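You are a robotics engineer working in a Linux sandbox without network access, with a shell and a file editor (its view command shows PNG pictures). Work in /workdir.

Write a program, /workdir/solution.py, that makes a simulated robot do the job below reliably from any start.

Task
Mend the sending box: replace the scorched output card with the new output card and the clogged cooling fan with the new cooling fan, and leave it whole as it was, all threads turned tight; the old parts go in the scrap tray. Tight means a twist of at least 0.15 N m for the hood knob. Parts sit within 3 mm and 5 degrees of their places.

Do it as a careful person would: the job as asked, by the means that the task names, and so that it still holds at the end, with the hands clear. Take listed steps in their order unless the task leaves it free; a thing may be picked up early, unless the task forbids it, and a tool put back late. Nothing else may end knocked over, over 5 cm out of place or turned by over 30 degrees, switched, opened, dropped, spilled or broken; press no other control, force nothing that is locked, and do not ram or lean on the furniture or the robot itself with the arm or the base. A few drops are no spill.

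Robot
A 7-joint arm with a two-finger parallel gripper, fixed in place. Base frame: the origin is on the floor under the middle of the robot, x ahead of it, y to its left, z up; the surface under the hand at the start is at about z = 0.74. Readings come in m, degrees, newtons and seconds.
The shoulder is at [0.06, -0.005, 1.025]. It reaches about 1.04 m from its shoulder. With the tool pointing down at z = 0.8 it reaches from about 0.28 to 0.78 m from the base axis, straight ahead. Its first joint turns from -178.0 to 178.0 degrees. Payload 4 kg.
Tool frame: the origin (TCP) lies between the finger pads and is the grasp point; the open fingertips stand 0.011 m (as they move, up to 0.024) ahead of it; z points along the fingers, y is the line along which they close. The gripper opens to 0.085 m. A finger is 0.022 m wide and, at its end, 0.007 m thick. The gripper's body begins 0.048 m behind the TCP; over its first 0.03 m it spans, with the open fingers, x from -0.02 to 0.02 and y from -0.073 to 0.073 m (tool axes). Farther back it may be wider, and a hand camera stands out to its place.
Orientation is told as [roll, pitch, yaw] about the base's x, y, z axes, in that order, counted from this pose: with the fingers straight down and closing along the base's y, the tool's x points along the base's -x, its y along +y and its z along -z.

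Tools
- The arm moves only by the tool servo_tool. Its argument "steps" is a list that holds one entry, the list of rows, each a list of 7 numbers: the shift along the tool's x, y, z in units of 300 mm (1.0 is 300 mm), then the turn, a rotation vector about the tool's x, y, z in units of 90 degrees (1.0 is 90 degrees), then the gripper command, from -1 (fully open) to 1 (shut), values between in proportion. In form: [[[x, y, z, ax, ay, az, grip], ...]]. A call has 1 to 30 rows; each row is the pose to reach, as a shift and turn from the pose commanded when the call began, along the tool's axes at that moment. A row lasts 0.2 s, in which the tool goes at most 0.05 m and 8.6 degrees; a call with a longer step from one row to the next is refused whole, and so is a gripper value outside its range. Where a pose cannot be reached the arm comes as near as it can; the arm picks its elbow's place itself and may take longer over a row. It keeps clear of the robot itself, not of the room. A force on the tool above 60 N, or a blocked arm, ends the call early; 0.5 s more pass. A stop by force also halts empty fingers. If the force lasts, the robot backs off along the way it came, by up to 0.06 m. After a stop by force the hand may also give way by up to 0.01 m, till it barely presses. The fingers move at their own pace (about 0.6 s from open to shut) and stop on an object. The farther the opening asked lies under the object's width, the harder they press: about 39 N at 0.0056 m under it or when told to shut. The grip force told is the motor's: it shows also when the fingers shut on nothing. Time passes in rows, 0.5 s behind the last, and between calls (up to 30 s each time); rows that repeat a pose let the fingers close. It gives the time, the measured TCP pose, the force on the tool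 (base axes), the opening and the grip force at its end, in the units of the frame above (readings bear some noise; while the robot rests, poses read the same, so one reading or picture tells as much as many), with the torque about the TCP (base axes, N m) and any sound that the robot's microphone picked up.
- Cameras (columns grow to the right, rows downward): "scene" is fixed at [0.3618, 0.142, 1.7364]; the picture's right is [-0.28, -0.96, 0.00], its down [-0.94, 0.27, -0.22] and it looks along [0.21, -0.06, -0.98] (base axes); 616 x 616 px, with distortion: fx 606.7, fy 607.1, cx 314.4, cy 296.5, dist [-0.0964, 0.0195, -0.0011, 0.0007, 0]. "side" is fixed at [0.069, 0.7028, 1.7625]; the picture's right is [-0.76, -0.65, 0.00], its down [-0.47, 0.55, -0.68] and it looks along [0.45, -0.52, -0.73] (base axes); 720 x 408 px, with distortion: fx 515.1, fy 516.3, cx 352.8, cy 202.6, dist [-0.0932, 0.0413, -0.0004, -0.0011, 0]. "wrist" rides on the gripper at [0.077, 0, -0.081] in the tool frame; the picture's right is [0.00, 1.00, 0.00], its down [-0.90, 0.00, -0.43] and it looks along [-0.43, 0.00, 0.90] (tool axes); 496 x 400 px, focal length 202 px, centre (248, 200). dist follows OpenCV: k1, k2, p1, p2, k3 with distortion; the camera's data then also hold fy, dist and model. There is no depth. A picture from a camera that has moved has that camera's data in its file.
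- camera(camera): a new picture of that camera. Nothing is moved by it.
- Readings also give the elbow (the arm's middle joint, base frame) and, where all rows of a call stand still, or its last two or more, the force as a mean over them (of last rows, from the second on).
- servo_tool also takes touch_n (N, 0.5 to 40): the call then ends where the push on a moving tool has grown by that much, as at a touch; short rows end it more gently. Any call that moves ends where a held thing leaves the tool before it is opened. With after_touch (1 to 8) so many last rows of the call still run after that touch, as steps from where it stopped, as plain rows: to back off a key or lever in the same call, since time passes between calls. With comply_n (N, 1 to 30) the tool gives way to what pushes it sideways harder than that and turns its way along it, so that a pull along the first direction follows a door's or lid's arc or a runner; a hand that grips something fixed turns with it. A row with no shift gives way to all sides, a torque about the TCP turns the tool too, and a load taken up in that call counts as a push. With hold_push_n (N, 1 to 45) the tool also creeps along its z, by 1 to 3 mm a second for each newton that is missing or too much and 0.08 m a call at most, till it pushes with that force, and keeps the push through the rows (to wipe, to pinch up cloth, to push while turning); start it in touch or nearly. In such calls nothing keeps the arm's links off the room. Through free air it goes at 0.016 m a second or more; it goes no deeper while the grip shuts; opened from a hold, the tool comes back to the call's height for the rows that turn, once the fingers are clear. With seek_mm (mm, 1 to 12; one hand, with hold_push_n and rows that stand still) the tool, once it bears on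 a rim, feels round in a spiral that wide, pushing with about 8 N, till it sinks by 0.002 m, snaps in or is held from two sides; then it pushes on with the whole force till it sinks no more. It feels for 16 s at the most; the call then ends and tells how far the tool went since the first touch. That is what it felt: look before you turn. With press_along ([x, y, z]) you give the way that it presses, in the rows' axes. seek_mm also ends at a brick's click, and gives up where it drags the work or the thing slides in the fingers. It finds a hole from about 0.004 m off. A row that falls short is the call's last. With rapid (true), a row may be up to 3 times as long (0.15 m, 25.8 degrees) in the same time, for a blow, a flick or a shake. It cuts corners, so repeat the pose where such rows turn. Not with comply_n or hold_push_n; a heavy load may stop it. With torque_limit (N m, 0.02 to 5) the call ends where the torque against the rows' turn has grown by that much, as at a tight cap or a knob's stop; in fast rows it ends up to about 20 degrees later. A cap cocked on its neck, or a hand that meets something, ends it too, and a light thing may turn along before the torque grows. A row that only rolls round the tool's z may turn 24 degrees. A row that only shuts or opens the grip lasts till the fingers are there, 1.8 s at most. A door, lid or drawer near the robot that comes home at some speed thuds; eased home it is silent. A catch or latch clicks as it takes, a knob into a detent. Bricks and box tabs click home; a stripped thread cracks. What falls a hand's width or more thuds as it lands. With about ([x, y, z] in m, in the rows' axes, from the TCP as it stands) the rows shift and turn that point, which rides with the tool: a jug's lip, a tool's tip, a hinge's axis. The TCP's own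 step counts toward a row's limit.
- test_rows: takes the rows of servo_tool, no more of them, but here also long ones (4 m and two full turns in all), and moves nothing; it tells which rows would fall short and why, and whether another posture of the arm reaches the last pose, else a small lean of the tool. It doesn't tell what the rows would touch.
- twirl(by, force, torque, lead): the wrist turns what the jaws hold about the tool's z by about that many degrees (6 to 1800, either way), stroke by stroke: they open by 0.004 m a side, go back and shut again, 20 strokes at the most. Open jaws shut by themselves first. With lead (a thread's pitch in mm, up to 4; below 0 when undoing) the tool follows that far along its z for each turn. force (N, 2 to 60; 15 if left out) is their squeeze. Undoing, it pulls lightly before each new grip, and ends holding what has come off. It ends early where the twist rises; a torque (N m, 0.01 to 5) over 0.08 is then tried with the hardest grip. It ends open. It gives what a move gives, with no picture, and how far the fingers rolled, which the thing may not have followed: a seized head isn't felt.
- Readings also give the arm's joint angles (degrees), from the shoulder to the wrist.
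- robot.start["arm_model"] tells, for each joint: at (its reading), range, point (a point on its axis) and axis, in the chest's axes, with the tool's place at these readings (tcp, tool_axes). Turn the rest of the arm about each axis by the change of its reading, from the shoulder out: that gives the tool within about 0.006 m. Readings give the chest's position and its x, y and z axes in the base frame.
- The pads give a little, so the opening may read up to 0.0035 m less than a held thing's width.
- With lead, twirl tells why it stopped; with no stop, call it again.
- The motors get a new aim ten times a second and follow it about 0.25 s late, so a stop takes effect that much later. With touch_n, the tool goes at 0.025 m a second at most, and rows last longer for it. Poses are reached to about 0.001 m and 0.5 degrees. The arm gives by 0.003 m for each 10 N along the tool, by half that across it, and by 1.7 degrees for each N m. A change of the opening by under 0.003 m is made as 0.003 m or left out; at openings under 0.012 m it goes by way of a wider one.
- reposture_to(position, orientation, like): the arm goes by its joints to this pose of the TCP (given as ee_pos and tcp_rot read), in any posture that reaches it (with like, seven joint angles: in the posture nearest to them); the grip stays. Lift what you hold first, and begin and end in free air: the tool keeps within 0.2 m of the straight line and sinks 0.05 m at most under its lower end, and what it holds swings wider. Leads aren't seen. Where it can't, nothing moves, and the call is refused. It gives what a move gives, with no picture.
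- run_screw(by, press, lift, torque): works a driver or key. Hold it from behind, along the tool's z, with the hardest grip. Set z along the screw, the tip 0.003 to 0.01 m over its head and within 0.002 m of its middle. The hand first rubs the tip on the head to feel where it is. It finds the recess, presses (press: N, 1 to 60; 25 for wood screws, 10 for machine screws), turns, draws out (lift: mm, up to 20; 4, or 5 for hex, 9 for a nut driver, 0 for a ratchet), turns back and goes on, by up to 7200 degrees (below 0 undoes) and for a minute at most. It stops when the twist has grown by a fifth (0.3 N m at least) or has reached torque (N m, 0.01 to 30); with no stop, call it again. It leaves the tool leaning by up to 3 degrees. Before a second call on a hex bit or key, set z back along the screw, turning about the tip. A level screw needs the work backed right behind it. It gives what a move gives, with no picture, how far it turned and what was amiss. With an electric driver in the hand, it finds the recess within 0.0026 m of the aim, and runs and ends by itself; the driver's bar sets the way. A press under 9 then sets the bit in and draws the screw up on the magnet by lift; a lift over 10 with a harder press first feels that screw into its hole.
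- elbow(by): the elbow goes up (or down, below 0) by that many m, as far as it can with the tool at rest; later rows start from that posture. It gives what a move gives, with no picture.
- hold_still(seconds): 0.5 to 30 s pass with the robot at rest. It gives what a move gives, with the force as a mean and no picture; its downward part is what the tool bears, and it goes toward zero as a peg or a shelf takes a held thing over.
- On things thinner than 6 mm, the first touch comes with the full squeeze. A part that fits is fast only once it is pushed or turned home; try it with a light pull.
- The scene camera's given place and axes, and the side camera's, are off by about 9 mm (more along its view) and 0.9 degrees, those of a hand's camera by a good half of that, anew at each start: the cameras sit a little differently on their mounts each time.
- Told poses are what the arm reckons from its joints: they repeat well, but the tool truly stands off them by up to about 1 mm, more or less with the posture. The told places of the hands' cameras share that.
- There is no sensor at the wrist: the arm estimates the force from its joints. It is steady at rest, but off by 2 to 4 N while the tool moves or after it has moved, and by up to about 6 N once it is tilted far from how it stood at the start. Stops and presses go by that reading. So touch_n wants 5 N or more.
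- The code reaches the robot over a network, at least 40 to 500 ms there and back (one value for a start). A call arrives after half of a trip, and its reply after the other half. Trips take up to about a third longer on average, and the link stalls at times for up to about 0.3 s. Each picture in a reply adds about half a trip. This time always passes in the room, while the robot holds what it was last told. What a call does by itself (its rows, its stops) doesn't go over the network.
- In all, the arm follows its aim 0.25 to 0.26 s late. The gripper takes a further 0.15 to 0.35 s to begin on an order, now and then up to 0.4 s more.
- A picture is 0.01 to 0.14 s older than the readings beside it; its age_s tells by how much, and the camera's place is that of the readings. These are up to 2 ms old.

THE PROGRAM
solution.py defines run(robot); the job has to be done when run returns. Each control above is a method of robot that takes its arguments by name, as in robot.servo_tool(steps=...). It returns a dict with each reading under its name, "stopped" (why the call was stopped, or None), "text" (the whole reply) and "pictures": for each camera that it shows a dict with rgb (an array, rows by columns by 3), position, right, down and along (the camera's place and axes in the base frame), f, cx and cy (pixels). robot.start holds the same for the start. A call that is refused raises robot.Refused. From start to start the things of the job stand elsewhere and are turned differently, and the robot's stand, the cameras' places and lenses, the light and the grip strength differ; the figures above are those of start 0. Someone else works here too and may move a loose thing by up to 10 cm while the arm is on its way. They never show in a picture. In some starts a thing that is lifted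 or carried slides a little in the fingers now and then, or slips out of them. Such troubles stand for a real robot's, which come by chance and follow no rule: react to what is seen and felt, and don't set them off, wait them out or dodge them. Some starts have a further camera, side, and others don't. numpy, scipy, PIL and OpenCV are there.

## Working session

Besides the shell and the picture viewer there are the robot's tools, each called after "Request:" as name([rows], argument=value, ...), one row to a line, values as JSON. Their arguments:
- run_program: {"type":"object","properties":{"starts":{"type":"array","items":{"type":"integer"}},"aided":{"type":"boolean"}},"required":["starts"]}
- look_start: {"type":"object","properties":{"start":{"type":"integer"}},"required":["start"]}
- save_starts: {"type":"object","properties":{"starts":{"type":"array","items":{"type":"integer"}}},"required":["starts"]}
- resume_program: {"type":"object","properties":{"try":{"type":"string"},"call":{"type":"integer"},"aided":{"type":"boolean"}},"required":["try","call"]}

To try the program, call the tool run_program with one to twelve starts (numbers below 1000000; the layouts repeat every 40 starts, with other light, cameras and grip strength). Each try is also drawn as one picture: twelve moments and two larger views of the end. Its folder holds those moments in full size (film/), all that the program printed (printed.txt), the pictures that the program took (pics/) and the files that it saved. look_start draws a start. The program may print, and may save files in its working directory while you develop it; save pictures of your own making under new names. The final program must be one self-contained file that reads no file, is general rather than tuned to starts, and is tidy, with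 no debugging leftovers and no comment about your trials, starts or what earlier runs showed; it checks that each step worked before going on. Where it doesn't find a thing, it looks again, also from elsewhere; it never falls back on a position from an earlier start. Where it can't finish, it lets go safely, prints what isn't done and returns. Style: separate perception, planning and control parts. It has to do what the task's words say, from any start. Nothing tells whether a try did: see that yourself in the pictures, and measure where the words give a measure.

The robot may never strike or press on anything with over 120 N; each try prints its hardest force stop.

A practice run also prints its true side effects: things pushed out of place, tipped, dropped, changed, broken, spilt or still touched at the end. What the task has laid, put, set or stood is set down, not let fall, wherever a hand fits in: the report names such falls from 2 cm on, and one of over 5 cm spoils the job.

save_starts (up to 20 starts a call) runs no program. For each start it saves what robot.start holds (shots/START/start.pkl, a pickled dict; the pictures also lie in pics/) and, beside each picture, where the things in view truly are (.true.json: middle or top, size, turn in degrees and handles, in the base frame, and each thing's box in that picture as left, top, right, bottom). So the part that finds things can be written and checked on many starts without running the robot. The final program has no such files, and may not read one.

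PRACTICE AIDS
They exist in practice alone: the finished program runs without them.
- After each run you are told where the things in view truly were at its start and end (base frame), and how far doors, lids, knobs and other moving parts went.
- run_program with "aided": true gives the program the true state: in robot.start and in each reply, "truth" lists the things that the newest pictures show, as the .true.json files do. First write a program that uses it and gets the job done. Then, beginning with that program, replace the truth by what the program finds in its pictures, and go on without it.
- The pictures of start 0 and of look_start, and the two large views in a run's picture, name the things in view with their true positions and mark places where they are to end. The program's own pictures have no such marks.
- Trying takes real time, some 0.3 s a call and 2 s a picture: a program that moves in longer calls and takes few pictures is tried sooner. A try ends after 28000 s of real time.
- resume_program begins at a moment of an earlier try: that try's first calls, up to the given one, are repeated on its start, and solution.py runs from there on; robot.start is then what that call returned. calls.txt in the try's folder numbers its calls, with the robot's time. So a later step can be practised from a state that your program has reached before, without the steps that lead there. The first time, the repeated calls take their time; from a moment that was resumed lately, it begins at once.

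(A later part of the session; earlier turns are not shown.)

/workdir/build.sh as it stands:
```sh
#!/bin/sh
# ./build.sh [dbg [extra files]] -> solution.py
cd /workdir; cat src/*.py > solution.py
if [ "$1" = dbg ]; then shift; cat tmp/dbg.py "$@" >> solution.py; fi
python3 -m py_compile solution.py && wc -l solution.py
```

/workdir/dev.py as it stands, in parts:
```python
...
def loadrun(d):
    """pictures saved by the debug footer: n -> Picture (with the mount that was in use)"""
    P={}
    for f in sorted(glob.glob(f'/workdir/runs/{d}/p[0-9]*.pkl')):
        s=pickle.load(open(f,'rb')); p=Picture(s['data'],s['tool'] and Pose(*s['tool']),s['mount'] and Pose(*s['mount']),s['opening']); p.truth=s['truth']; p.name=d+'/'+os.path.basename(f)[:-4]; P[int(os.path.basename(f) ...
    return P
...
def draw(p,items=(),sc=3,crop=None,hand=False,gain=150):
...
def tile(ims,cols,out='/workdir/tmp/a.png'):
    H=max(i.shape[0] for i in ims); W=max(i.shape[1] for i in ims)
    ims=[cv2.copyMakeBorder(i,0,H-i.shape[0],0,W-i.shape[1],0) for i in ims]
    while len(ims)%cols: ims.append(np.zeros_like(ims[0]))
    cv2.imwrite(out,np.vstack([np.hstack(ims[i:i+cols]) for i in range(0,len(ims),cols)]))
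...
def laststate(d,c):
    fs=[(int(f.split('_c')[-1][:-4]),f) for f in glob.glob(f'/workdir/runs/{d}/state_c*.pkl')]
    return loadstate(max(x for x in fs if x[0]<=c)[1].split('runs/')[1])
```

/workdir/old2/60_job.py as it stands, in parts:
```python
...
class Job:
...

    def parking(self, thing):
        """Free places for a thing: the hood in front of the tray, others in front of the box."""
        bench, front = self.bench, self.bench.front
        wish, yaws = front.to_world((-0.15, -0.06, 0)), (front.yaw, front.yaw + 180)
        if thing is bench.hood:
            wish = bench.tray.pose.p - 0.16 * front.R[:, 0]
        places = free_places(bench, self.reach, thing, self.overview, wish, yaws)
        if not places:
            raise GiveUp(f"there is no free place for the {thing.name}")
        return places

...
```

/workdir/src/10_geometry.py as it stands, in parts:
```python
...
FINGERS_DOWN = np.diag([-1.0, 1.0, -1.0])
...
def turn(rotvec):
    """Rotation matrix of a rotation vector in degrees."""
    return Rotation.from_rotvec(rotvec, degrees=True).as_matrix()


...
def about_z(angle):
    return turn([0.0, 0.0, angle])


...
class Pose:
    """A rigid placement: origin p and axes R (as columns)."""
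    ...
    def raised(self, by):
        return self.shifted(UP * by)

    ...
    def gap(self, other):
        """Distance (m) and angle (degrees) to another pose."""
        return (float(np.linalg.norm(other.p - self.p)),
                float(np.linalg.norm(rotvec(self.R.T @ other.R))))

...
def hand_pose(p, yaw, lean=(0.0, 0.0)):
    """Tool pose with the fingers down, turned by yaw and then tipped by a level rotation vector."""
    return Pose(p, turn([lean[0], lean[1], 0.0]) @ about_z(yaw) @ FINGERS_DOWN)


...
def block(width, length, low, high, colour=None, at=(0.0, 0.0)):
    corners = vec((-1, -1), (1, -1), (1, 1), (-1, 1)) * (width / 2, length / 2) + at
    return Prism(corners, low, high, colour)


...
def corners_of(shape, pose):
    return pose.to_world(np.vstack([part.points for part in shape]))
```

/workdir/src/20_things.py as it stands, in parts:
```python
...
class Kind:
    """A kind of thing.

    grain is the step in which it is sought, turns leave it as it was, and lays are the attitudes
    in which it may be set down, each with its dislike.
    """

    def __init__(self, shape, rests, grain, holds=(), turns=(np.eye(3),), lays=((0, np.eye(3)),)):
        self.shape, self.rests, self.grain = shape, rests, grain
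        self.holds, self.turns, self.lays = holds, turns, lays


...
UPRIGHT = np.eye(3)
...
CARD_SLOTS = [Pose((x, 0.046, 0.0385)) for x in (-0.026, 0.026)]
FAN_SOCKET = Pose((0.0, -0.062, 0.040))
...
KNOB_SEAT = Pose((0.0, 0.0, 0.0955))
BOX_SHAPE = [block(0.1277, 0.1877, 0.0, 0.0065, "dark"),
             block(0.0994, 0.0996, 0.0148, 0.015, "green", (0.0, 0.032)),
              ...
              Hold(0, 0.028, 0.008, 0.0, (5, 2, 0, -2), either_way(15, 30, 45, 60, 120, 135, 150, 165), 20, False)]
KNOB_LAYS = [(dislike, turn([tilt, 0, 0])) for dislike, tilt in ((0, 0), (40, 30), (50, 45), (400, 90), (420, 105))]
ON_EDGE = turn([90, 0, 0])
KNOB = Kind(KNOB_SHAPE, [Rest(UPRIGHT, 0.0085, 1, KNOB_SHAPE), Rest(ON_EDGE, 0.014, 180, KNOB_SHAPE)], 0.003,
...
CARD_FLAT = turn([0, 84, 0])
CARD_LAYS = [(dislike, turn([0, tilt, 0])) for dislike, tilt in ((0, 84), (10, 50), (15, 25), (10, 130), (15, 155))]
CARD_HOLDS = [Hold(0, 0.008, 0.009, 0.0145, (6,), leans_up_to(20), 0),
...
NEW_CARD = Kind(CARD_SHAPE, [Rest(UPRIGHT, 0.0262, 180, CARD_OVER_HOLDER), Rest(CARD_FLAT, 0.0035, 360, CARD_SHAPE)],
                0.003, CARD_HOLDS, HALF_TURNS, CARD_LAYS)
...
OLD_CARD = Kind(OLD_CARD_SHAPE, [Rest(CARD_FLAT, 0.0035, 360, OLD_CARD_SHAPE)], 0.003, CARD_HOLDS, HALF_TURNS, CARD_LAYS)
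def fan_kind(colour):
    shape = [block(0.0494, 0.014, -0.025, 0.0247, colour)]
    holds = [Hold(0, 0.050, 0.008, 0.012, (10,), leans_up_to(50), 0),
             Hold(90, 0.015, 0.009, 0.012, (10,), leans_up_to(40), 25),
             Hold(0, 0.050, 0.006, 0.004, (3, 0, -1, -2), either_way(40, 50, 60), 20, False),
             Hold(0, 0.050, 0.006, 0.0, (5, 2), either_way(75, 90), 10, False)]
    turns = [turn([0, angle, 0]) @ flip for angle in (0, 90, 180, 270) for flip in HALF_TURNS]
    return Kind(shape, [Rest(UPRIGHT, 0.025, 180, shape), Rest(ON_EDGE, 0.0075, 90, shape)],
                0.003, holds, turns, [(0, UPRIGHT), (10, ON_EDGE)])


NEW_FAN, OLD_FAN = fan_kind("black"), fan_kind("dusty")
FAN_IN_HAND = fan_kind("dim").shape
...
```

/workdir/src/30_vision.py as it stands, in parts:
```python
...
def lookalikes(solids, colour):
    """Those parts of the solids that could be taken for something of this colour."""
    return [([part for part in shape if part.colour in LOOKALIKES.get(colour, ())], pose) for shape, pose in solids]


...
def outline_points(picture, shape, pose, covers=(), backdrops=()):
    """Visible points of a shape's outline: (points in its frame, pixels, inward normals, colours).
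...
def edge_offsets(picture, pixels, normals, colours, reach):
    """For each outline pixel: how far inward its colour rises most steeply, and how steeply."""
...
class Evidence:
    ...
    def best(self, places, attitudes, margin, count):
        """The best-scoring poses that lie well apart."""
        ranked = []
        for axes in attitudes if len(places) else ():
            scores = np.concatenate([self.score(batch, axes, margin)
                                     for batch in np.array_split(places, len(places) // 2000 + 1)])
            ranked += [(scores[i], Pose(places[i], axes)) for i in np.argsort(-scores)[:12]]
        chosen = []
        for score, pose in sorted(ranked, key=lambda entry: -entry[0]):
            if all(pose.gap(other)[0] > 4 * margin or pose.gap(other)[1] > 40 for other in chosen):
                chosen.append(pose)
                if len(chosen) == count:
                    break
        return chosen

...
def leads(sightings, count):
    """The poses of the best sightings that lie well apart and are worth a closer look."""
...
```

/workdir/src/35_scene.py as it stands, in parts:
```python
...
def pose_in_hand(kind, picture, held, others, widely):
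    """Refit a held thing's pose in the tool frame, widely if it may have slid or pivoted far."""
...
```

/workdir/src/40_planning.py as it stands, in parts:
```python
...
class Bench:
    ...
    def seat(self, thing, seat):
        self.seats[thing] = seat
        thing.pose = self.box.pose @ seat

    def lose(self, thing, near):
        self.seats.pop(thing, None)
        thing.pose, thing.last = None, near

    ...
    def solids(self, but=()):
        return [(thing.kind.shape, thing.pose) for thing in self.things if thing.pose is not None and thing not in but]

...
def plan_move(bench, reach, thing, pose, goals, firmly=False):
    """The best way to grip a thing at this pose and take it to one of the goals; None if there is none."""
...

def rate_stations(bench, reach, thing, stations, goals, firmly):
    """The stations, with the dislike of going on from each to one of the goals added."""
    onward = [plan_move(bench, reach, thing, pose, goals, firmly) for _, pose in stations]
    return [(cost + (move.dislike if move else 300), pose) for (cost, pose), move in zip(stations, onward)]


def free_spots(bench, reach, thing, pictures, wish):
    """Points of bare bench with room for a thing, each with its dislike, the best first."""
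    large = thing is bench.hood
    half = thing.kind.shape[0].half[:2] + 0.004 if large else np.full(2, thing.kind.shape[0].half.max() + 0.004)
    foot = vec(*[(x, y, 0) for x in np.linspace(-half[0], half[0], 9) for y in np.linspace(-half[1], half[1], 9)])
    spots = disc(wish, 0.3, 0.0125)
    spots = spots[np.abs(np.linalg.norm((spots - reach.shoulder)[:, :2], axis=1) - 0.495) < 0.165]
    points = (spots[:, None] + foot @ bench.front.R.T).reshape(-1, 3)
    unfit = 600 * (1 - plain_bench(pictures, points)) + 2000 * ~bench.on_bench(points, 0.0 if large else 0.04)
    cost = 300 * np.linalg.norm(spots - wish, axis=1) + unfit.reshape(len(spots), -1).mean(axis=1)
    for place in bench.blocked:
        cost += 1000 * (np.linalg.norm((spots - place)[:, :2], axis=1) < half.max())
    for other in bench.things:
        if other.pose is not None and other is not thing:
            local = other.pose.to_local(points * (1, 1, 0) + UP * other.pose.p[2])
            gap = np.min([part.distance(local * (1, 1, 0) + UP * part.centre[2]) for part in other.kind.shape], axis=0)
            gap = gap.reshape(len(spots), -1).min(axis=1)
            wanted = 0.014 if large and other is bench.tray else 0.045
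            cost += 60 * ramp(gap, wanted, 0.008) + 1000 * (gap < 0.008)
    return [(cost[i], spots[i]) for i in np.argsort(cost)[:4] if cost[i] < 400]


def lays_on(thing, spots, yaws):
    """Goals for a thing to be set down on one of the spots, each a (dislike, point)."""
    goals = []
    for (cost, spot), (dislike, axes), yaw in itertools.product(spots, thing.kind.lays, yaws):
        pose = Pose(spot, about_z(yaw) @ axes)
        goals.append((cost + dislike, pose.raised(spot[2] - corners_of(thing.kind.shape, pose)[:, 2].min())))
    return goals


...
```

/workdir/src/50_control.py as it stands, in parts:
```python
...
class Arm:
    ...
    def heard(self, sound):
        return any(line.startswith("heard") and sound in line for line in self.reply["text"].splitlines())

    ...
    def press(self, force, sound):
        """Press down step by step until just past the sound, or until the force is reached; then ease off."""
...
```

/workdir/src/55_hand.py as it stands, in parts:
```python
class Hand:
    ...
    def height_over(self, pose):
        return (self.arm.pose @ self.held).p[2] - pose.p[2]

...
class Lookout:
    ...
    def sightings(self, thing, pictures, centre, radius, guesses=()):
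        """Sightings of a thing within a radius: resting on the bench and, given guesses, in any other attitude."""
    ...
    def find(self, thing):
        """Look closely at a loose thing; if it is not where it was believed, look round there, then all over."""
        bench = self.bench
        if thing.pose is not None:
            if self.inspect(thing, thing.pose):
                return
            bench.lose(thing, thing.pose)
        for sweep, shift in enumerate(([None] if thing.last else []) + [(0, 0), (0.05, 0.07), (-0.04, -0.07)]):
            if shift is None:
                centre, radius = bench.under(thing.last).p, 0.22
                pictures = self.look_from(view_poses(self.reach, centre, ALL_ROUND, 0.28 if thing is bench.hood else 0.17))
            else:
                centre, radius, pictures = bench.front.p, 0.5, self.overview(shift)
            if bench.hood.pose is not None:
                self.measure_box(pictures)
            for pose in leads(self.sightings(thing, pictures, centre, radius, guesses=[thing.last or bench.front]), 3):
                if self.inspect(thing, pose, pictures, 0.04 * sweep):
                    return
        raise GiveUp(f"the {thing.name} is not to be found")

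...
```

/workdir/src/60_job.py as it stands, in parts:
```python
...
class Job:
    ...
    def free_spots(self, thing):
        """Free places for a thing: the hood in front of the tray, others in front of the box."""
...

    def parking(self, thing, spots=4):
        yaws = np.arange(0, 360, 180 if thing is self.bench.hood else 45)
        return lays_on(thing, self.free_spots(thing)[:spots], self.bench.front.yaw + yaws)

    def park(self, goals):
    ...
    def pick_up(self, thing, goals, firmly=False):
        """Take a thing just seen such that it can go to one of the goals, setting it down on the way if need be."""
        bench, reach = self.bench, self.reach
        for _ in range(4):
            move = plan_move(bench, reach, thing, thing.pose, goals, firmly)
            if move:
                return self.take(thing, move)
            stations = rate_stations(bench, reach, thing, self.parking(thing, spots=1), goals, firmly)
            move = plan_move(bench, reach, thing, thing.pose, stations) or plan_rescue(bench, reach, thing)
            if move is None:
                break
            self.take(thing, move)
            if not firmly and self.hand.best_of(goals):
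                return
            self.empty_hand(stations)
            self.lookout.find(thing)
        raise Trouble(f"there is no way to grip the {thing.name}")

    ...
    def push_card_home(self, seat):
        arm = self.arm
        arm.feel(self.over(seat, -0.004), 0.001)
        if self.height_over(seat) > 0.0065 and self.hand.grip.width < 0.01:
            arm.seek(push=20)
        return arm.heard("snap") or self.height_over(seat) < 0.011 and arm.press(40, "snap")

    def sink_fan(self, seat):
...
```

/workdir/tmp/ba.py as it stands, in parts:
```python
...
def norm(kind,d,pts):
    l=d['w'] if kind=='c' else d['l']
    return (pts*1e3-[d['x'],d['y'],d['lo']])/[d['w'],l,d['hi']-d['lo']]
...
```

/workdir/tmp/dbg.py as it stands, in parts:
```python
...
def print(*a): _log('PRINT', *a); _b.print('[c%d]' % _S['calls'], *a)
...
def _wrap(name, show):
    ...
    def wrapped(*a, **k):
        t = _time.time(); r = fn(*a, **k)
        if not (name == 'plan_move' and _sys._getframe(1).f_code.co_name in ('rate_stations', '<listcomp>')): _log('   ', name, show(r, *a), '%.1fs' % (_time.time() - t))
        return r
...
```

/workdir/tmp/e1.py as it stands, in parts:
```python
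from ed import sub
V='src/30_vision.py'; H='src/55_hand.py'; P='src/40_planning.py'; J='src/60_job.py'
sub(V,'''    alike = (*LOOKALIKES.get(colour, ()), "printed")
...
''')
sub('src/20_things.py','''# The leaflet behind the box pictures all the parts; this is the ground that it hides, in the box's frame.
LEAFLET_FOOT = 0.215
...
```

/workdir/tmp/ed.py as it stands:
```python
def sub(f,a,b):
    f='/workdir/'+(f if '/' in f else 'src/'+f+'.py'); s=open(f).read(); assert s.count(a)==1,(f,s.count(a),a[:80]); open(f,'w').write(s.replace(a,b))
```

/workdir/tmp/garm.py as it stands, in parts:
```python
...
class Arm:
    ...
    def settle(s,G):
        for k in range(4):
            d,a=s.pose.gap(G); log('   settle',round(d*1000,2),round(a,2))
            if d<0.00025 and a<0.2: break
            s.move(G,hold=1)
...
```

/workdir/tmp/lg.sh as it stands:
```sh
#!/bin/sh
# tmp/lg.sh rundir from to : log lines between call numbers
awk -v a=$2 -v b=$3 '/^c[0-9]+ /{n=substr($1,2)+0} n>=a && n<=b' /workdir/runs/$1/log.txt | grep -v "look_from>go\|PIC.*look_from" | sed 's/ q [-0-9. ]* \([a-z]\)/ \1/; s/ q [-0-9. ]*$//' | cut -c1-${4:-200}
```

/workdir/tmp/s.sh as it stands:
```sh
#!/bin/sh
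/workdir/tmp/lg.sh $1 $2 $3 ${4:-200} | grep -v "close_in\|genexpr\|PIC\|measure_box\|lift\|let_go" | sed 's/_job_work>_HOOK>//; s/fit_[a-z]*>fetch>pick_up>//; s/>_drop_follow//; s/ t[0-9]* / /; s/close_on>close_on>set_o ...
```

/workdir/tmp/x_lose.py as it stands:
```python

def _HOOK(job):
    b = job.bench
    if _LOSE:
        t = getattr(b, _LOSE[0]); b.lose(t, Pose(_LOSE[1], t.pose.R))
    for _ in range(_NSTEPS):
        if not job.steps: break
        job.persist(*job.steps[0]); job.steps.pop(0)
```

```bash
cd /workdir && rm -rf old6 && cp -r src old6 && cat > tmp/e.py <<'E'
exec(open('/workdir/tmp/ed.py').read())
sub('20_things','block(0.1277, 0.1877, 0.0, 0.0065, "dark")','block(0.1277, 0.1877, 0.0017, 0.0065, "dark")')
sub('20_things','''    grain is the step in which it is sought, turns leave it as it was, and lays are the attitudes
    in which it may be set down, each with its dislike.
    """

    def __init__(self, shape, rests, grain, holds=(), turns=(np.eye(3),), lays=((0, np.eye(3)),)):''','''    grain is the step in which it is sought and turns leave it as it was. lays are groups of attitudes
    in which it may be set down, each with its dislike; from each it settles into its group's first.
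    """

    def __init__(self, shape, rests, grain, holds=(), turns=(np.eye(3),), lays=([(0, np.eye(3))],)):''')
sub('20_things','''KNOB_LAYS = [(dislike, turn([tilt, 0, 0])) for dislike, tilt in ((0, 0), (40, 30), (50, 45), (400, 90), (420, 105))]
''','''KNOB_LAYS = [[(dislike, turn([tilt, 0, 0])) for dislike, tilt in group]
             for group in (((0, 0), (40, 30), (50, 45)), ((400, 90), (420, 105)))]
''')
sub('20_things','''CARD_LAYS = [(dislike, turn([0, tilt, 0])) for dislike, tilt in ((0, 84), (10, 50), (15, 25), (10, 130), (15, 155))]''','''CARD_LAYS = [[(dislike, turn([0, tilt, 0])) for dislike, tilt in ((0, 84), (10, 50), (15, 25), (10, 130), (15, 155))]]''')
sub('20_things','[(0, UPRIGHT), (10, ON_EDGE)])','[[(0, UPRIGHT)], [(10, ON_EDGE)]])')
sub('40_planning','''def rate_stations(bench, reach, thing, stations, goals, firmly):
    """The stations, with the dislike of going on from each to one of the goals added."""
    onward = [plan_move(bench, reach, thing, pose, goals, firmly) for _, pose in stations]
    return [(cost + (move.dislike if move else 300), pose) for (cost, pose), move in zip(stations, onward)]
''','''def plan_stations(bench, reach, thing, spots, goals, firmly):
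    """Ways to set a thing down on the way, with the dislike of going on from there to one of the goals."""
    def onward(pose):
        move = plan_move(bench, reach, thing, pose, goals, firmly)
        return move.dislike if move else 300
    return lays_on(thing, spots, bench.front.yaw + np.arange(0, 360, 45), onward)
''')
sub('40_planning','''    return [(cost[i], spots[i]) for i in np.argsort(cost)[:4] if cost[i] < 400]
''','''    chosen = []
    while len(chosen) < 4 and cost.min() < 400:
        chosen.append((cost.min(), spots[cost.argmin()]))
        cost[np.linalg.norm(spots - chosen[-1][1], axis=1) < 0.04] = np.inf
    return chosen
''')
sub('40_planning','''def lays_on(thing, spots, yaws):
    """Goals for a thing to be set down on one of the spots, each a (dislike, point)."""
    goals = []
    for (cost, spot), (dislike, axes), yaw in itertools.product(spots, thing.kind.lays, yaws):
        pose = Pose(spot, about_z(yaw) @ axes)
        goals.append((cost + dislike, pose.raised(spot[2] - corners_of(thing.kind.shape, pose)[:, 2].min())))
    return goals
''','''def lays_on(thing, spots, yaws, onward=lambda settled: 0):
    """Goals for a thing on the spots, each a (dislike, point); onward rates the pose into which it would settle."""
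    goals = []
    for (cost, spot), group, yaw in itertools.product(spots, thing.kind.lays, yaws):
        poses = [Pose(spot, about_z(yaw) @ axes) for _, axes in group]
        poses = [pose.raised(spot[2] - corners_of(thing.kind.shape, pose)[:, 2].min()) for pose in poses]
        cost += onward(poses[0])
        goals += [(cost + dislike, pose) for (dislike, _), pose in zip(group, poses)]
    return goals
''')
sub('40_planning','''    def lose(self, thing, near):''','''    def empty_seats(self, thing):
        """The poses in which a part would stand if it had fallen into an empty place of the box."""
        seats = [FAN_SOCKET] if thing.kind in (NEW_FAN, OLD_FAN) else CARD_SLOTS if thing.kind in (NEW_CARD, OLD_CARD) else []
        return [self.box.pose @ seat for seat in seats
                if self.hood not in self.seats and all(seat.gap(taken)[0] > 0.01 for taken in self.seats.values())]

    def lose(self, thing, near):''')
sub('55_hand','''            for pose in leads(self.sightings(thing, pictures, centre, radius, guesses=[thing.last or bench.front]), 3):
''','''            guesses = [thing.last or bench.front, *bench.empty_seats(thing)]
            for pose in leads(self.sightings(thing, pictures, centre, radius, guesses), 3):
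''')
sub('60_job','''    def parking(self, thing, spots=4):
        yaws = np.arange(0, 360, 180 if thing is self.bench.hood else 45)
        return lays_on(thing, self.free_spots(thing)[:spots], self.bench.front.yaw + yaws)
''','''    def parking(self, thing):
        yaws = np.arange(0, 360, 180 if thing is self.bench.hood else 45)
        return lays_on(thing, self.free_spots(thing), self.bench.front.yaw + yaws)
''')
sub('60_job','rate_stations(bench, reach, thing, self.parking(thing, spots=1), goals, firmly)','plan_stations(bench, reach, thing, self.free_spots(thing)[:2], goals, firmly)')
sub('60_job','''        return arm.heard("snap") or self.height_over(seat) < 0.011 and arm.press(40, "snap")
''','''        in_mouth = self.height_over(seat) < 0.0065
        return arm.heard("snap") or self.height_over(seat) < 0.011 and arm.press(40 if in_mouth else 15, "snap")
''')
E
python3 tmp/e.py; sed -i "s/in ('rate_stations', '<listcomp>'))/in ('onward', '<listcomp>'))/" tmp/dbg.py
grep -n "=== done\|INJECT\|PRINT" runs/039_start86/log.txt | cut -c1-150; grep -n "PIC 8[5-9] " -A2 runs/039_start86/log.txt | cut -c1-200
```

```text
17:=== done find the box c13
30:=== done find the tray and the spare parts c19
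52:=== done take off the hood knob c36
73:=== done take off the hood c52
81:=== done tell the scorched card from the sound one c56
97:INJECT drop scorched card 17 30 [688.6 -88.1 876.6] y126.1 t7.8
100:PRINT put the scorched card in the scrap tray: injected drop of scorched card
156:=== done put the scorched card in the scrap tray c109
174:INJECT drop new card 8 16 [654.6 144.7 853.7] y178.7 t0.0
177:PRINT fit the new card: injected drop of new card
271:=== done fit the new card c196
287:INJECT drop clogged fan 6 20 [668.3 -59.1 857.5] y15.3 t0.1
290:PRINT put the clogged fan in the scrap tray: injected drop of clogged fan
344:=== done put the clogged fan in the scrap tray c250
361:PRINT fit the new fan: the held thing slipped out of the fingers
405:PRINT fit the new fan: the held thing slipped out of the fingers
446:PRINT fit the new fan: the held thing slipped out of the fingers
535:PRINT fit the new fan: the new fan or something near it is no longer where it was
639:PRINT fit the new fan: the new fan or something near it is no longer where it was
744:PRINT fit the new fan: the new fan or something near it is no longer where it was
745:PRINT Giving up: could not fit the new fan. Not done: fit the new fan; put the hood back; screw the hood knob on tight.
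387:c284 PIC 85 fit_part>fetch>find>inspect>look_from
388-    search NEW_FAN [485.5 196.  765.2] y81.0 t0.0 score 0.90 supp 0.98 2.4s
389-    search_tumbled NEW_FAN [485.5 196.  765.1] y80.9 t0.3 score 0.89 supp 0.98 11.0s
--
392:c286 PIC 86 fit_part>fetch>pick_up>take>reach_for>confirm
393-    fit <genexpr> [485.7 196.2 764.6] y-98.7 t0.0 x [ 0.14  0.23 -0.55  0.    0.01  0.36] supp 1.00 n 65
394-    fit <genexpr> [485.6 196.1 764.9] y-99.1 t0.0 x [ 0.12  0.09 -0.22 -0.    0.02 -0.04] supp 0.98 n 523
--
401:c293 PIC 87 fit_part>hover
402-    fit measure_box [673.7  31.3 739.5] y0.4 t0.1 x [ 1.39  2.04 -0.2   0.03  0.04  0.04] supp 1.00 n 152
403-    pose_in_hand NEW_FAN [-0.2 -0.1 23.2] moved [-0.13 -0.12 -0.06] rot [-0.    0.15  0.02] supp 0.46 n 41 spread [0.32 0.52 0.98] 0.0s
--
409:c298 PIC 88 fit_part>fetch>find>look_from
410-c299 t943 fit_part>fetch>find>look_from>go>_drop_follow [0.5322, 0.099, 0.9093] [0.2, -0.3, 147.2] F [-0.5, -0.4, 0.3] w 0.0853 0.0 q 29.9 60.6 -28.5 
411:c300 PIC 89 fit_part>fetch>find>look_from
412-c301 t946 fit_part>fetch>find>look_from>go>_drop_follow [0.532, 0.0987, 0.9096] [0.0, 0.1, -122.8] F [0.7, -1.4, 0.6] w 0.0853 0.1 q 7.2 58.0 49.4 
413-c302 PIC 90 fit_part>fetch>find>look_from
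```

```bash
cd /workdir && tmp/lg.sh 039_start86 250 325 190 | sed 's/_job_work>//; s/>_drop_follow//; s/fit_part>fetch>//' | grep -v "genexpr" | head -70; cat > tmp/q.py <<'E'
from dev import *
P=loadrun('039_start86')
p=P[87]
held=Pose((-.0002,-.0001,.0232),FINGERS_DOWN.T@np.eye(3))
tile([draw(P[86],sc=2),draw(p,sc=2)],1)
E
./py tmp/q.py
```

```text
    search OLD_FAN [ 640.7 -203.7  751.7] y-0.5 t90.0 score 0.53 supp 0.99 0.4s
=== done put the clogged fan in the scrap tray c250
    search NEW_FAN [483.5 197.  764.7] y81.3 t0.0 score 0.97 supp 1.00 0.5s
    plan_move new fan w 50/66 dislike 2 yaw 171 lean [0.   0.01] 0.1s
c255 t844 pick_up>take>reach_for>go [0.483, 0.1974, 0.8323] [0.1, 0.1, 171.2] F [0.1, -1.5, 0.9] w 0.0659 0.0
c256 PIC 75 pick_up>take>reach_for>confirm
c257 t845 pick_up>take>reach_for>close_in [0.4839, 0.197, 0.8171] [0.1, 0.1, 171.2] F [-1.1, -1.0, 0.4] w 0.0659 0.0
c258 t847 pick_up>take>reach_for>close_in>feel [0.4836, 0.197, 0.7871] [0.1, 0.1, 171.2] F [-0.4, -0.3, 2.0] w 0.0659 0.2
c259 t848 pick_up>take>reach_for>close_in>move [0.4835, 0.197, 0.7874] [0.1, 0.1, 171.2] F [-0.3, -0.6, 2.0] w 0.0659 0.0
c260 t850 pick_up>take>close_on>close_on>set_opening [0.4836, 0.1969, 0.7875] [0.1, 0.1, 171.2] F [0.5, -0.5, 2.1] w 0.05 28.8
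c261 t853 pick_up>take>lift [0.4836, 0.1973, 0.8155] [0.1, 0.1, 171.2] F [0.8, -1.0, -0.7] w 0.05 28.5
c262 t855 fit_part>hover>go [0.4832, 0.1971, 0.9055] [-0.1, -0.2, 171.2] F [-1.2, -0.7, -0.6] w 0.0383 1.8 heard: thud | stopped in row 6: the held thing left the tool
PRINT fit the new fan: the held thing slipped out of the fingers
c263 t856 empty_hand>let_go>set_opening [0.4834, 0.1971, 0.9056] [-0.1, -0.2, 171.2] F [-1.4, -0.8, -0.5] w 0.0659 0.0
c264 t858 empty_hand>let_go [0.4835, 0.1964, 0.9505] [-0.1, -0.2, 171.2] F [-0.5, -2.7, -0.9] w 0.0659 0.1
    fit measure_box [672.3  29.3 740.4] y0.3 t0.2 x [-1.02 -1.69  0.67  0.14  0.08 -0.05] supp 0.89 n 480
    search NEW_FAN [485.6 195.9 765. ] y81.0 t0.0 score 0.93 supp 1.00 1.9s
    search_tumbled NEW_FAN [485.6 195.9 764.9] y-124.8 t90.6 score 0.93 supp 1.00 4.1s
    search NEW_FAN [485.6 196.  764.5] y81.1 t0.0 score 0.97 supp 0.99 0.4s
    search NEW_FAN [485.5 196.  765.2] y81.0 t0.0 score 0.90 supp 0.98 2.4s
    search_tumbled NEW_FAN [485.5 196.  765.1] y80.9 t0.3 score 0.89 supp 0.98 11.0s
    plan_move new fan w 50/66 dislike 2 yaw 171 lean [-0.  0.] 0.1s
c285 t916 pick_up>take>reach_for>go [0.485, 0.1954, 0.833] [0.0, -0.2, 171.0] F [-0.8, -1.0, 0.9] w 0.0659 0.1
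c286 PIC 86 pick_up>take>reach_for>confirm
c287 t918 pick_up>take>reach_for>close_in [0.4859, 0.1958, 0.8181] [0.0, -0.2, 171.0] F [-1.6, -2.0, 1.3] w 0.0659 0.0
c288 t920 pick_up>take>reach_for>close_in>feel [0.4853, 0.196, 0.7876] [0.1, -0.2, 171.0] F [0.2, -1.1, 1.3] w 0.0659 0.0
c289 t921 pick_up>take>reach_for>close_in>move [0.4855, 0.1961, 0.788] [0.0, -0.2, 171.0] F [0.4, -0.9, 1.4] w 0.0659 0.0
c290 t923 pick_up>take>close_on>close_on>set_opening [0.4858, 0.1962, 0.7882] [0.0, -0.2, 171.0] F [0.3, -0.6, 1.1] w 0.05 28.7
c291 t926 pick_up>take>lift [0.4856, 0.1959, 0.8154] [0.0, -0.2, 171.0] F [0.0, -1.5, -0.4] w 0.05 28.5
c292 t931 fit_part>hover>go [0.6717, -0.0332, 0.8476] [-0.2, -0.4, 90.5] F [-0.3, -0.1, -0.6] w 0.05 29.2
c293 PIC 87 fit_part>hover
    fit measure_box [673.7  31.3 739.5] y0.4 t0.1 x [ 1.39  2.04 -0.2   0.03  0.04  0.04] supp 1.00 n 152
    pose_in_hand NEW_FAN [-0.2 -0.1 23.2] moved [-0.13 -0.12 -0.06] rot [-0.    0.15  0.02] supp 0.46 n 41 spread [0.32 0.52 0.98] 0.0s
c294 t934 fit_part>measure_grip>go [0.5319, 0.0989, 0.8676] [-0.2, 0.2, 90.4] F [-1.3, -1.4, 0.5] w 0.0219 2.7 stopped in row 13: the held thing left the tool
PRINT fit the new fan: the held thing slipped out of the fingers
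c295 t936 empty_hand>let_go>set_opening [0.5316, 0.099, 0.8674] [-0.2, 0.1, 90.4] F [-1.3, -1.4, 0.3] w 0.0656 0.0
c296 t938 empty_hand>let_go [0.5317, 0.0991, 0.9126] [-0.2, 0.1, 90.4] F [-0.3, -1.1, 0.5] w 0.0656 0.1
    fit measure_box [672.5  29.9 739.7] y0.3 t0.4 x [-1.11 -1.41 -0.04  0.22  0.31 -0.05] supp 0.90 n 851
    search NEW_FAN [532.9  63.8 747.5] y92.8 t90.0 score 0.94 supp 0.98 3.6s
    search_tumbled NEW_FAN [532.6  63.8 747.7] y92.8 t90.1 score 0.94 supp 0.99 4.6s
    search NEW_FAN [533.5  63.9 747.2] y92.9 t90.0 score 0.91 supp 0.97 0.6s
    search NEW_FAN [533.3  63.9 747.5] y92.8 t90.0 score 0.94 supp 0.97 2.2s
    search_tumbled NEW_FAN [533.   63.9 747.5] y-87.2 t90.0 score 0.94 supp 0.97 10.7s
    plan_move new fan None 0.0s
    plan_move new fan w 50/62 dislike 104 yaw -87 lean [39.95  1.97] 1.5s
c317 t998 pick_up>take>reach_for>go [0.5354, 0.0172, 0.7978] [0.2, 39.9, -86.9] F [-0.4, -1.7, 0.3] w 0.0624 0.2
c318 PIC 98 pick_up>take>reach_for>confirm
c319 t999 pick_up>take>reach_for>close_in [0.5348, 0.0272, 0.7867] [0.3, 39.9, -86.9] F [-0.9, 0.0, 0.1] w 0.0624 0.0
c320 t1001 pick_up>take>reach_for>close_in>feel [0.5341, 0.0469, 0.7637] [0.2, 39.9, -86.9] F [-1.1, 0.6, 1.3] w 0.0624 0.0
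c321 t1002 pick_up>take>reach_for>close_in>move [0.534, 0.0467, 0.7639] [0.2, 39.9, -86.9] F [-1.1, 0.4, 1.3] w 0.0624 0.1
c322 t1004 pick_up>take>close_on>close_on>set_opening [0.5341, 0.0459, 0.7638] [-0.1, 40.1, -87.2] F [-1.5, -0.4, -0.3] w 0.05 28.8
c323 t1007 pick_up>take>lift [0.534, 0.0463, 0.7917] [-0.1, 40.1, -87.2] F [-1.1, -0.4, -1.5] w 0.05 28.6
c324 t1013 pick_up>empty_hand>park>lower>go [0.528, 0.0646, 0.8813] [-0.8, 0.2, 173.9] F [-1.3, -1.6, -0.6] w 0.0356 2.6 heard: thud | stopped in row 30: the held
PRINT fit the new fan: the held thing slipped out of the fingers
c325 t1014 empty_hand>let_go>set_opening [0.5279, 0.0644, 0.8812] [-0.8, 0.2, 173.9] F [-0.9, -1.5, -0.1] w 0.0624 0.0 heard: thud, thud
```

View /workdir/tmp/a.png

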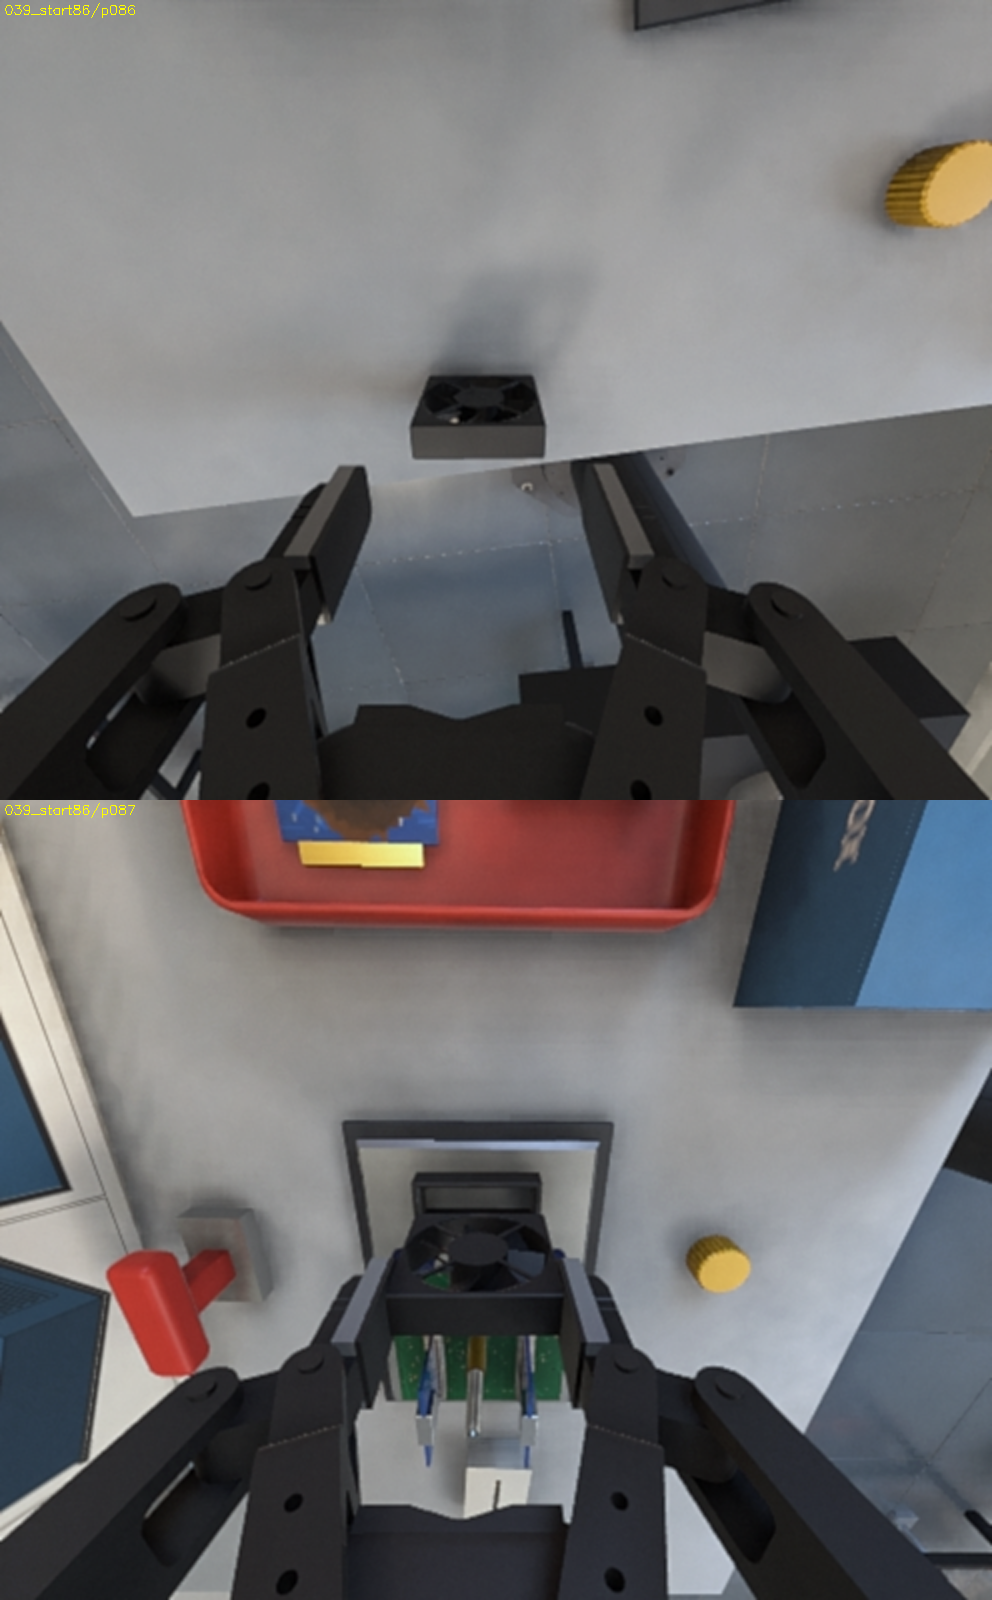

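```bash
cd /workdir && for d in runs/0{33,34,39}_start*; do grep -h "pose_in_hand NEW_FAN" $d/log.txt | head -2 | sed "s/.*moved/$(basename $d)/; s/spread.*//"; done | cut -c1-110; cat > tmp/q.py <<'E'
from dev import *
P=loadrun('039_start86')
p=P[87]; b,_,_=laststate('039_start86',260)
tool=hand_pose((0,0,0),90); held=Pose((-.0002,-.0001,.0232),tool.R.T@np.eye(3))
b.new_fan.pose=None
f=pose_in_hand(NEW_FAN,p,held,b.solids(),False); print(f.x,f.support,f.count)
pose=p.tool@f.pose
pts,px,n,c=outline_points(p,FAN_IN_HAND,pose,b.solids(),lookalikes(b.solids(),'dim'))
off,st=edge_offsets(p,px,n,c,2)
for a,o,s in zip(px,off,st): print(a.round(0),round(o,1),round(s,3),end=' | ')
tile([draw(p,[(FAN_IN_HAND,pose)],sc=6,crop=(170,180,310,290),gain=260)],1)
E
./py tmp/q.py
```

```text
033_start54 [-0.53 -0.22 -0.13] rot [ 0.16  0.19 -0.07] supp 0.84 n 37 
033_start55 [-0.65  0.06 -0.12] rot [-0.01 -0.29 -0.  ] supp 0.72 n 43 
033_start56 [-0.06  0.02 -0.31] rot [ 0.05  0.33 -0.05] supp 0.77 n 48 
033_start58 [-0.42 -0.08 -0.1 ] rot [ 0.19 -0.23 -0.16] supp 0.73 n 44 
033_start59 [-0.42 -0.05 -0.42] rot [-0.08  0.42  0.1 ] supp 0.74 n 46 
033_start60 [0.56 0.06 0.66] rot [-0.01 -0.98 -0.01] supp 0.38 n 40 
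033_start60 [0.29 0.06 6.15] rot [-0.06 -0.54  0.02] supp 1.00 n 63 
033_start61 [-0.12 -0.14 -0.2 ] rot [ 0.16  0.29 -0.12] supp 0.84 n 44 
033_start62 [-0.4   0.14  0.25] rot [ 0.03 -0.56 -0.04] supp 0.72 n 47 
033_start63 [ 0.5  -0.08  0.41] rot [ 0.02 -1.06  0.  ] supp 0.43 n 42 
033_start63 [0.62 0.04 8.83] rot [  0.16 -13.58  -0.21] supp 0.91 n 55 
033_start64 [0.01 0.07 0.22] rot [ 0.04 -0.31 -0.05] supp 0.88 n 50 
033_start65 [0.1  0.13 0.1 ] rot [-0.1  -0.28  0.07] supp 0.90 n 40 
033_start66 [-2.12  0.04 -0.34] rot [-0.1 -0.3  0.1] supp 0.87 n 46 
034_start41 [-0.01  0.01  0.26] rot [ 0.08  0.15 -0.08] supp 1.00 n 39 
034_start49 [-0.26  0.17 -0.24] rot [-0.09  0.16  0.06] supp 1.00 n 43 
034_start67 [-0.67  0.11 -0.19] rot [ 0.04  0.03 -0.06] supp 1.00 n 43 
034_start71 [-0.27 -0.26 -0.14] rot [ 0.21 -0.   -0.13] supp 0.89 n 46 
034_start73 [-0.13 -0.04 -0.17] rot [-0.03  0.07  0.04] supp 1.00 n 42 
034_start75 [-0.19  0.17  0.04] rot [ 0.09  0.03 -0.13] supp 0.98 n 41 
039_start76 [ 0.31 -0.   -0.21] rot [-0.06  0.22  0.05] supp 0.95 n 39 
039_start79 [-0.28 -0.08  0.09] rot [ 0.18 -0.31 -0.14] supp 1.00 n 33 
039_start85 [-0.23 -0.28  0.02] rot [ 0.26 -0.23 -0.16] supp 0.87 n 39 
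039_start86 [-0.13 -0.12 -0.06] rot [-0.    0.15  0.02] supp 0.46 n 41 
039_start87 [-0.53 -0.02 -0.01] rot [ 0.2  -0.45 -0.19] supp 0.90 n 41 
[ 0.031 -0.032 -0.035 -0.018  0.196  0.009] 0.4634146341463415 41
[205. 212.] 0.0 0.322 | [205. 214.] -0.0 0.34 | [204. 216.] -0.0 0.338 | [203. 218.] 0.0 0.336 | [202. 221.] 0.0 0.335 | [201. 223.] -0.1 0.306 | [200. 225.] 0.0 0.0 | [197. 276.] -2.0 0.004 | [200. 276.] 1.0 0.016 | [203. 276.] 1.3 0.009 | [206. 276.] 2.2 0.056 | [209. 276.] -1.2 0.058 | [212. 276.] 1.6 0.19 | [215. 276.] 1.2 0.075 | [218. 276.] 0.0 0.0 | [221. 276.] -1.8 0.041 | [224. 276.] 0.0 0.056 | [227. 276.] 0.5 0.015 | [231. 276.] 1.7 0.073 | [234. 276.] 0.2 0.011 | [237. 276.] 0.3 0.01 | [240. 276.] -0.4 0.015 | [243. 276.] -0.4 0.005 | [246. 276.] -0.6 0.041 | [249. 276.] 1.5 0.012 | [252. 276.] 0.0 0.0 | [255. 276.] 1.5 0.006 | [258. 276.] 0.1 0.036 | [261. 276.] -2.0 0.041 | [265. 276.] -0.0 0.07 | [268. 276.] 1.5 0.045 | [271. 276.] -0.1 0.09 | [274. 276.] -0.7 0.035 | [277. 276.] -0.9 0.009 | [273. 212.] -0.0 0.457 | [273. 214.] -0.1 0.478 | [274. 216.] -0.0 0.451 | [274. 219.] 0.0 0.48 | [275. 221.] -0.0 0.485 | [276. 224.] 0.1 0.353 | [276. 227.] 0.9 0.059 | 
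```

View /workdir/tmp/a.png

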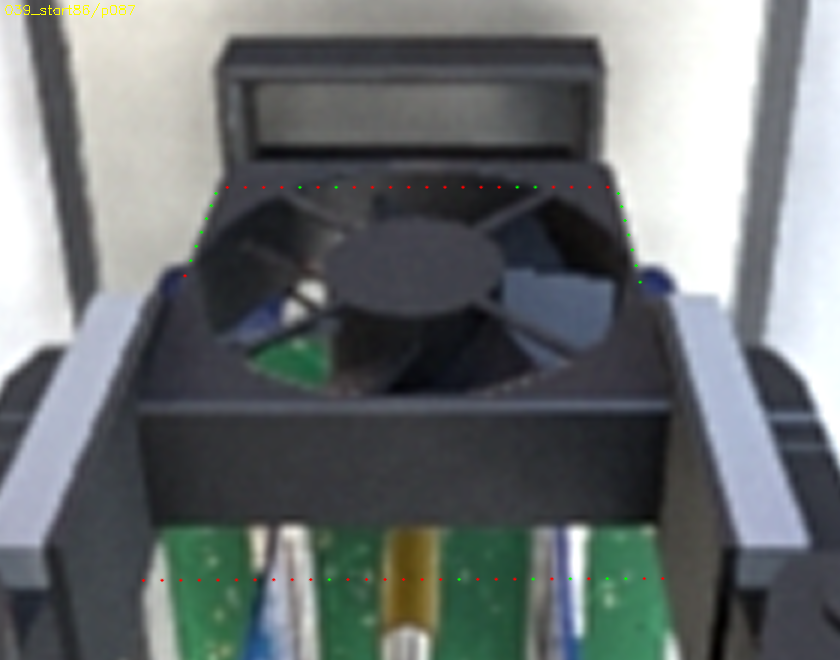

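```bash
cd /workdir && ls runs/039_start78/state* runs/039_start83/state* runs/039_start77/state* | sed 's/runs.039_//' | tr '\n' ' '; echo; for s in 78 83 77; do grep -n "INJECT" -A6 runs/039_start$s/log.txt | cut -c1-150 | sed 's/>_drop_follow//' ; done; head -5 runs/039_start78/calls.txt
```

```text
start77/state_c13.pkl start77/state_c19.pkl start77/state_c35.pkl start77/state_c50.pkl start77/state_c54.pkl start77/state_c75.pkl start78/state_c13.pkl start78/state_c19.pkl start78/state_c35.pkl start78/state_c51.pkl start78/state_c55.pkl start83/state_c108.pkl start83/state_c13.pkl start83/state_c19.pkl start83/state_c35.pkl start83/state_c50.pkl start83/state_c54.pkl 
96:INJECT drop scorched card 5 30 [548.7 125.3 875.4] y-180.0 t0.1
97-c68 t344 scrap>go [0.5488, 0.1252, 0.9083] [0.0, 0.1, -90.0] F [1.5, -0.2, 0.1] w 0.016 0.1 q -29.9 62.3 59.5 
98-c69 t345 scrap>go [0.552, 0.1116, 0.9091] [0.0, -0.9, -94.2] F [0.6, 1.3, 2.3] w 0.0 22.1 q -28.3 62.9 56.9 
99-PRINT put the scorched card in the scrap tray: injected drop of scorched card
100-c70 t346 empty_hand>let_go>set_opening [0.5521, 0.1116, 0.9092] [0.0, -0.9, -94.7] F [0.6, 1.3, 2.5] w 0.0258 0.0 q -28.2 62.9 56.5 
101-c71 t348 empty_hand>let_go [0.5523, 0.1125, 0.9537] [0.0, -0.9, -94.7] F [1.0, -0.7, -1.9] w 0.0258 0.0 q -29.1 69.5 57.9 
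102-c72 t351 scrap>locate>find>look_from>go [0.552, 0.111, 0.9092] [0.0, 0.0, -41.8] F [2.3, 0.0, 1.3] w 0.0851 0.0 q -42.5 65.4 102.2 
168:INJECT drop new card 13 29 [638.7 141.9 854.5] y96.2 t0.1
169-c121 t505 fit_part>hover>go [0.6397, 0.1419, 0.8866] [0.0, -0.1, -174.0] F [-0.6, -0.4, 1.8] w 0.0159 0.0 q -0.2 68.0 -7.7 
170-c122 t506 fit_part>hover>go [0.6308, 0.1318, 0.8875] [0.1, 0.0, -166.2] F [-0.9, -1.4, 0.4] w 0.0 24.2 q -2.1 66.5 -0.2 
171-PRINT fit the new card: injected drop of new card
172-c123 t507 empty_hand>let_go>set_opening [0.6308, 0.1318, 0.8874] [0.1, 0.0, -166.2] F [-0.9, -1.3, 0.3] w 0.0261 0.1 q -2.1 66.5 -0.3
173-c124 t510 empty_hand>let_go [0.6307, 0.1315, 0.9323] [0.1, 0.0, -166.2] F [-0.6, -0.2, 0.2] w 0.0261 0.0 q -2.2 72.9 -0.1 
174-c125 t514 fit_part>fetch>find>look_from>go [0.6308, 0.1318, 0.9093] [0.3, 0.0, -42.0] F [0.4, 0.8, 1.2] w 0.0853 0.0 q -31.1 72.0 110
126:INJECT drop new card 10 35 [651.9 133.9 853.9] y-25.4 t0.1
127-c89 t424 fit_part>hover>go [0.6524, 0.1338, 0.8873] [-0.3, -0.1, -115.6] F [1.2, 0.0, 1.1] w 0.0156 0.0 q -22.1 71.7 41.2 
128-c90 t425 fit_part>hover>go [0.6542, 0.1258, 0.8871] [-0.3, -0.1, -122.9] F [1.0, 0.5, 0.1] w 0.0 33.8 q -20.4 71.4 35.5 
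129-PRINT fit the new card: injected drop of new card
130-c91 t427 empty_hand>let_go>set_opening [0.6543, 0.1258, 0.8871] [-0.3, -0.1, -122.9] F [1.0, 0.4, 0.0] w 0.0258 0.0 q -20.4 71.4 35.5
131-c92 t429 empty_hand>let_go [0.6549, 0.1261, 0.932] [-0.3, -0.1, -122.9] F [-0.9, 0.2, 0.6] w 0.0258 0.0 q -20.7 77.8 36.3 
132-c93 t432 fit_part>fetch>find>look_from>go [0.6535, 0.1261, 0.9096] [0.0, 0.0, -42.7] F [0.0, 0.2, 1.1] w 0.0853 0.2 q -38.4 77.1 108.
1 0.1 s camera
2 6.5 s servo_tool
3 6.6 s camera
4 9.7 s servo_tool
5 9.8 s camera
```

```bash
cd /workdir && cat > tmp/x_table.py <<'E'

# ---- dev only: choose the resume state by the tool's place. _TABLE = [(ee_pos, state file, lose, nsteps)]
_run2 = run
def run(robot):
    global _RESUME, _LOSE, _NSTEPS
    _, _RESUME, _LOSE, _NSTEPS = min(_TABLE, key=lambda e: np.linalg.norm(np.array(e[0]) - robot.start['ee_pos']))
    _RESUME = '/workdir/runs/' + _RESUME
    _run2(robot)
E
cat > tmp/r.py <<'E'
_TABLE=[((0.5523, 0.1125, 0.9537),'039_start78/state_c55.pkl',('old_card',(.549,.125,.875)),2),
((0.6307, 0.1315, 0.9323),'039_start83/state_c108.pkl',('new_card',(.6387,.1419,.8545)),1),
((0.6549, 0.1261, 0.932),'039_start77/state_c75.pkl',('new_card',(.6519,.1339,.8539)),1)]
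E
./build.sh dbg tmp/r.py tmp/x_lose.py tmp/x_table.py
```

```text
2162 solution.py
```

Request:
resume_program(try="039_start78", call=71, aided=true)

```text
start 78: the program ran to its end; ended at 523 s after 69 calls; force stops 0; side effects: none; picture: runs/040_start78/film.png
truly, at the start (base frame, m): cooling fan middle [0.478, 0.088, 0.765], turned 13.0 degrees; sending box hood middle [0.575, 0.08, 0.787], turned -90.0 degrees; output card middle [0.495, 0.246, 0.766], turned -63.0 degrees; hood knob middle [0.575, 0.08, 0.835], turned -90.0 degrees; scrap tray top [0.58, -0.155, 0.744], turned -90.0 degrees; cloth middle [0.562, -0.42, 0.762], its own corners [[0.455, -0.374, 0.745], [0.506, -0.444, 0.741], [0.606, -0.507, 0.741], [0.567, -0.361, 0.742]], 23% lying open; scrap tray middle [0.58, -0.155, 0.755], turned -90.0 degrees
truly, at the end (base frame, m): cooling fan middle [0.478, 0.088, 0.765], turned 13.0 degrees; sending box hood middle [0.408, -0.156, 0.78], turned 90.0 degrees; output card middle [0.6, 0.126, 0.779], turned -89.0 degrees; output card middle [0.548, 0.126, 0.779], turned -90.0 degrees; hood knob middle [0.408, 0.059, 0.748], turned 75.0 degrees; scorched output card middle [0.618, -0.156, 0.747], turned 179.0 degrees; clogged cooling fan middle [0.575, 0.018, 0.78], turned -89.0 degrees; scrap tray top [0.58, -0.155, 0.744], turned -90.0 degrees; sending box middle [0.574, 0.08, 0.788], turned -89.0 degrees; module puller middle [0.71, 0.06, 0.772], turned 180.0 degrees; spares holder middle [0.495, 0.246, 0.751], turned -63.0 degrees; sending box leaflet middle [0.864, 0.183, 0.873], turned -89.0 degrees; scrap tray middle [0.58, -0.155, 0.755], turned -90.0 degrees
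[c68] The box is mended.
```

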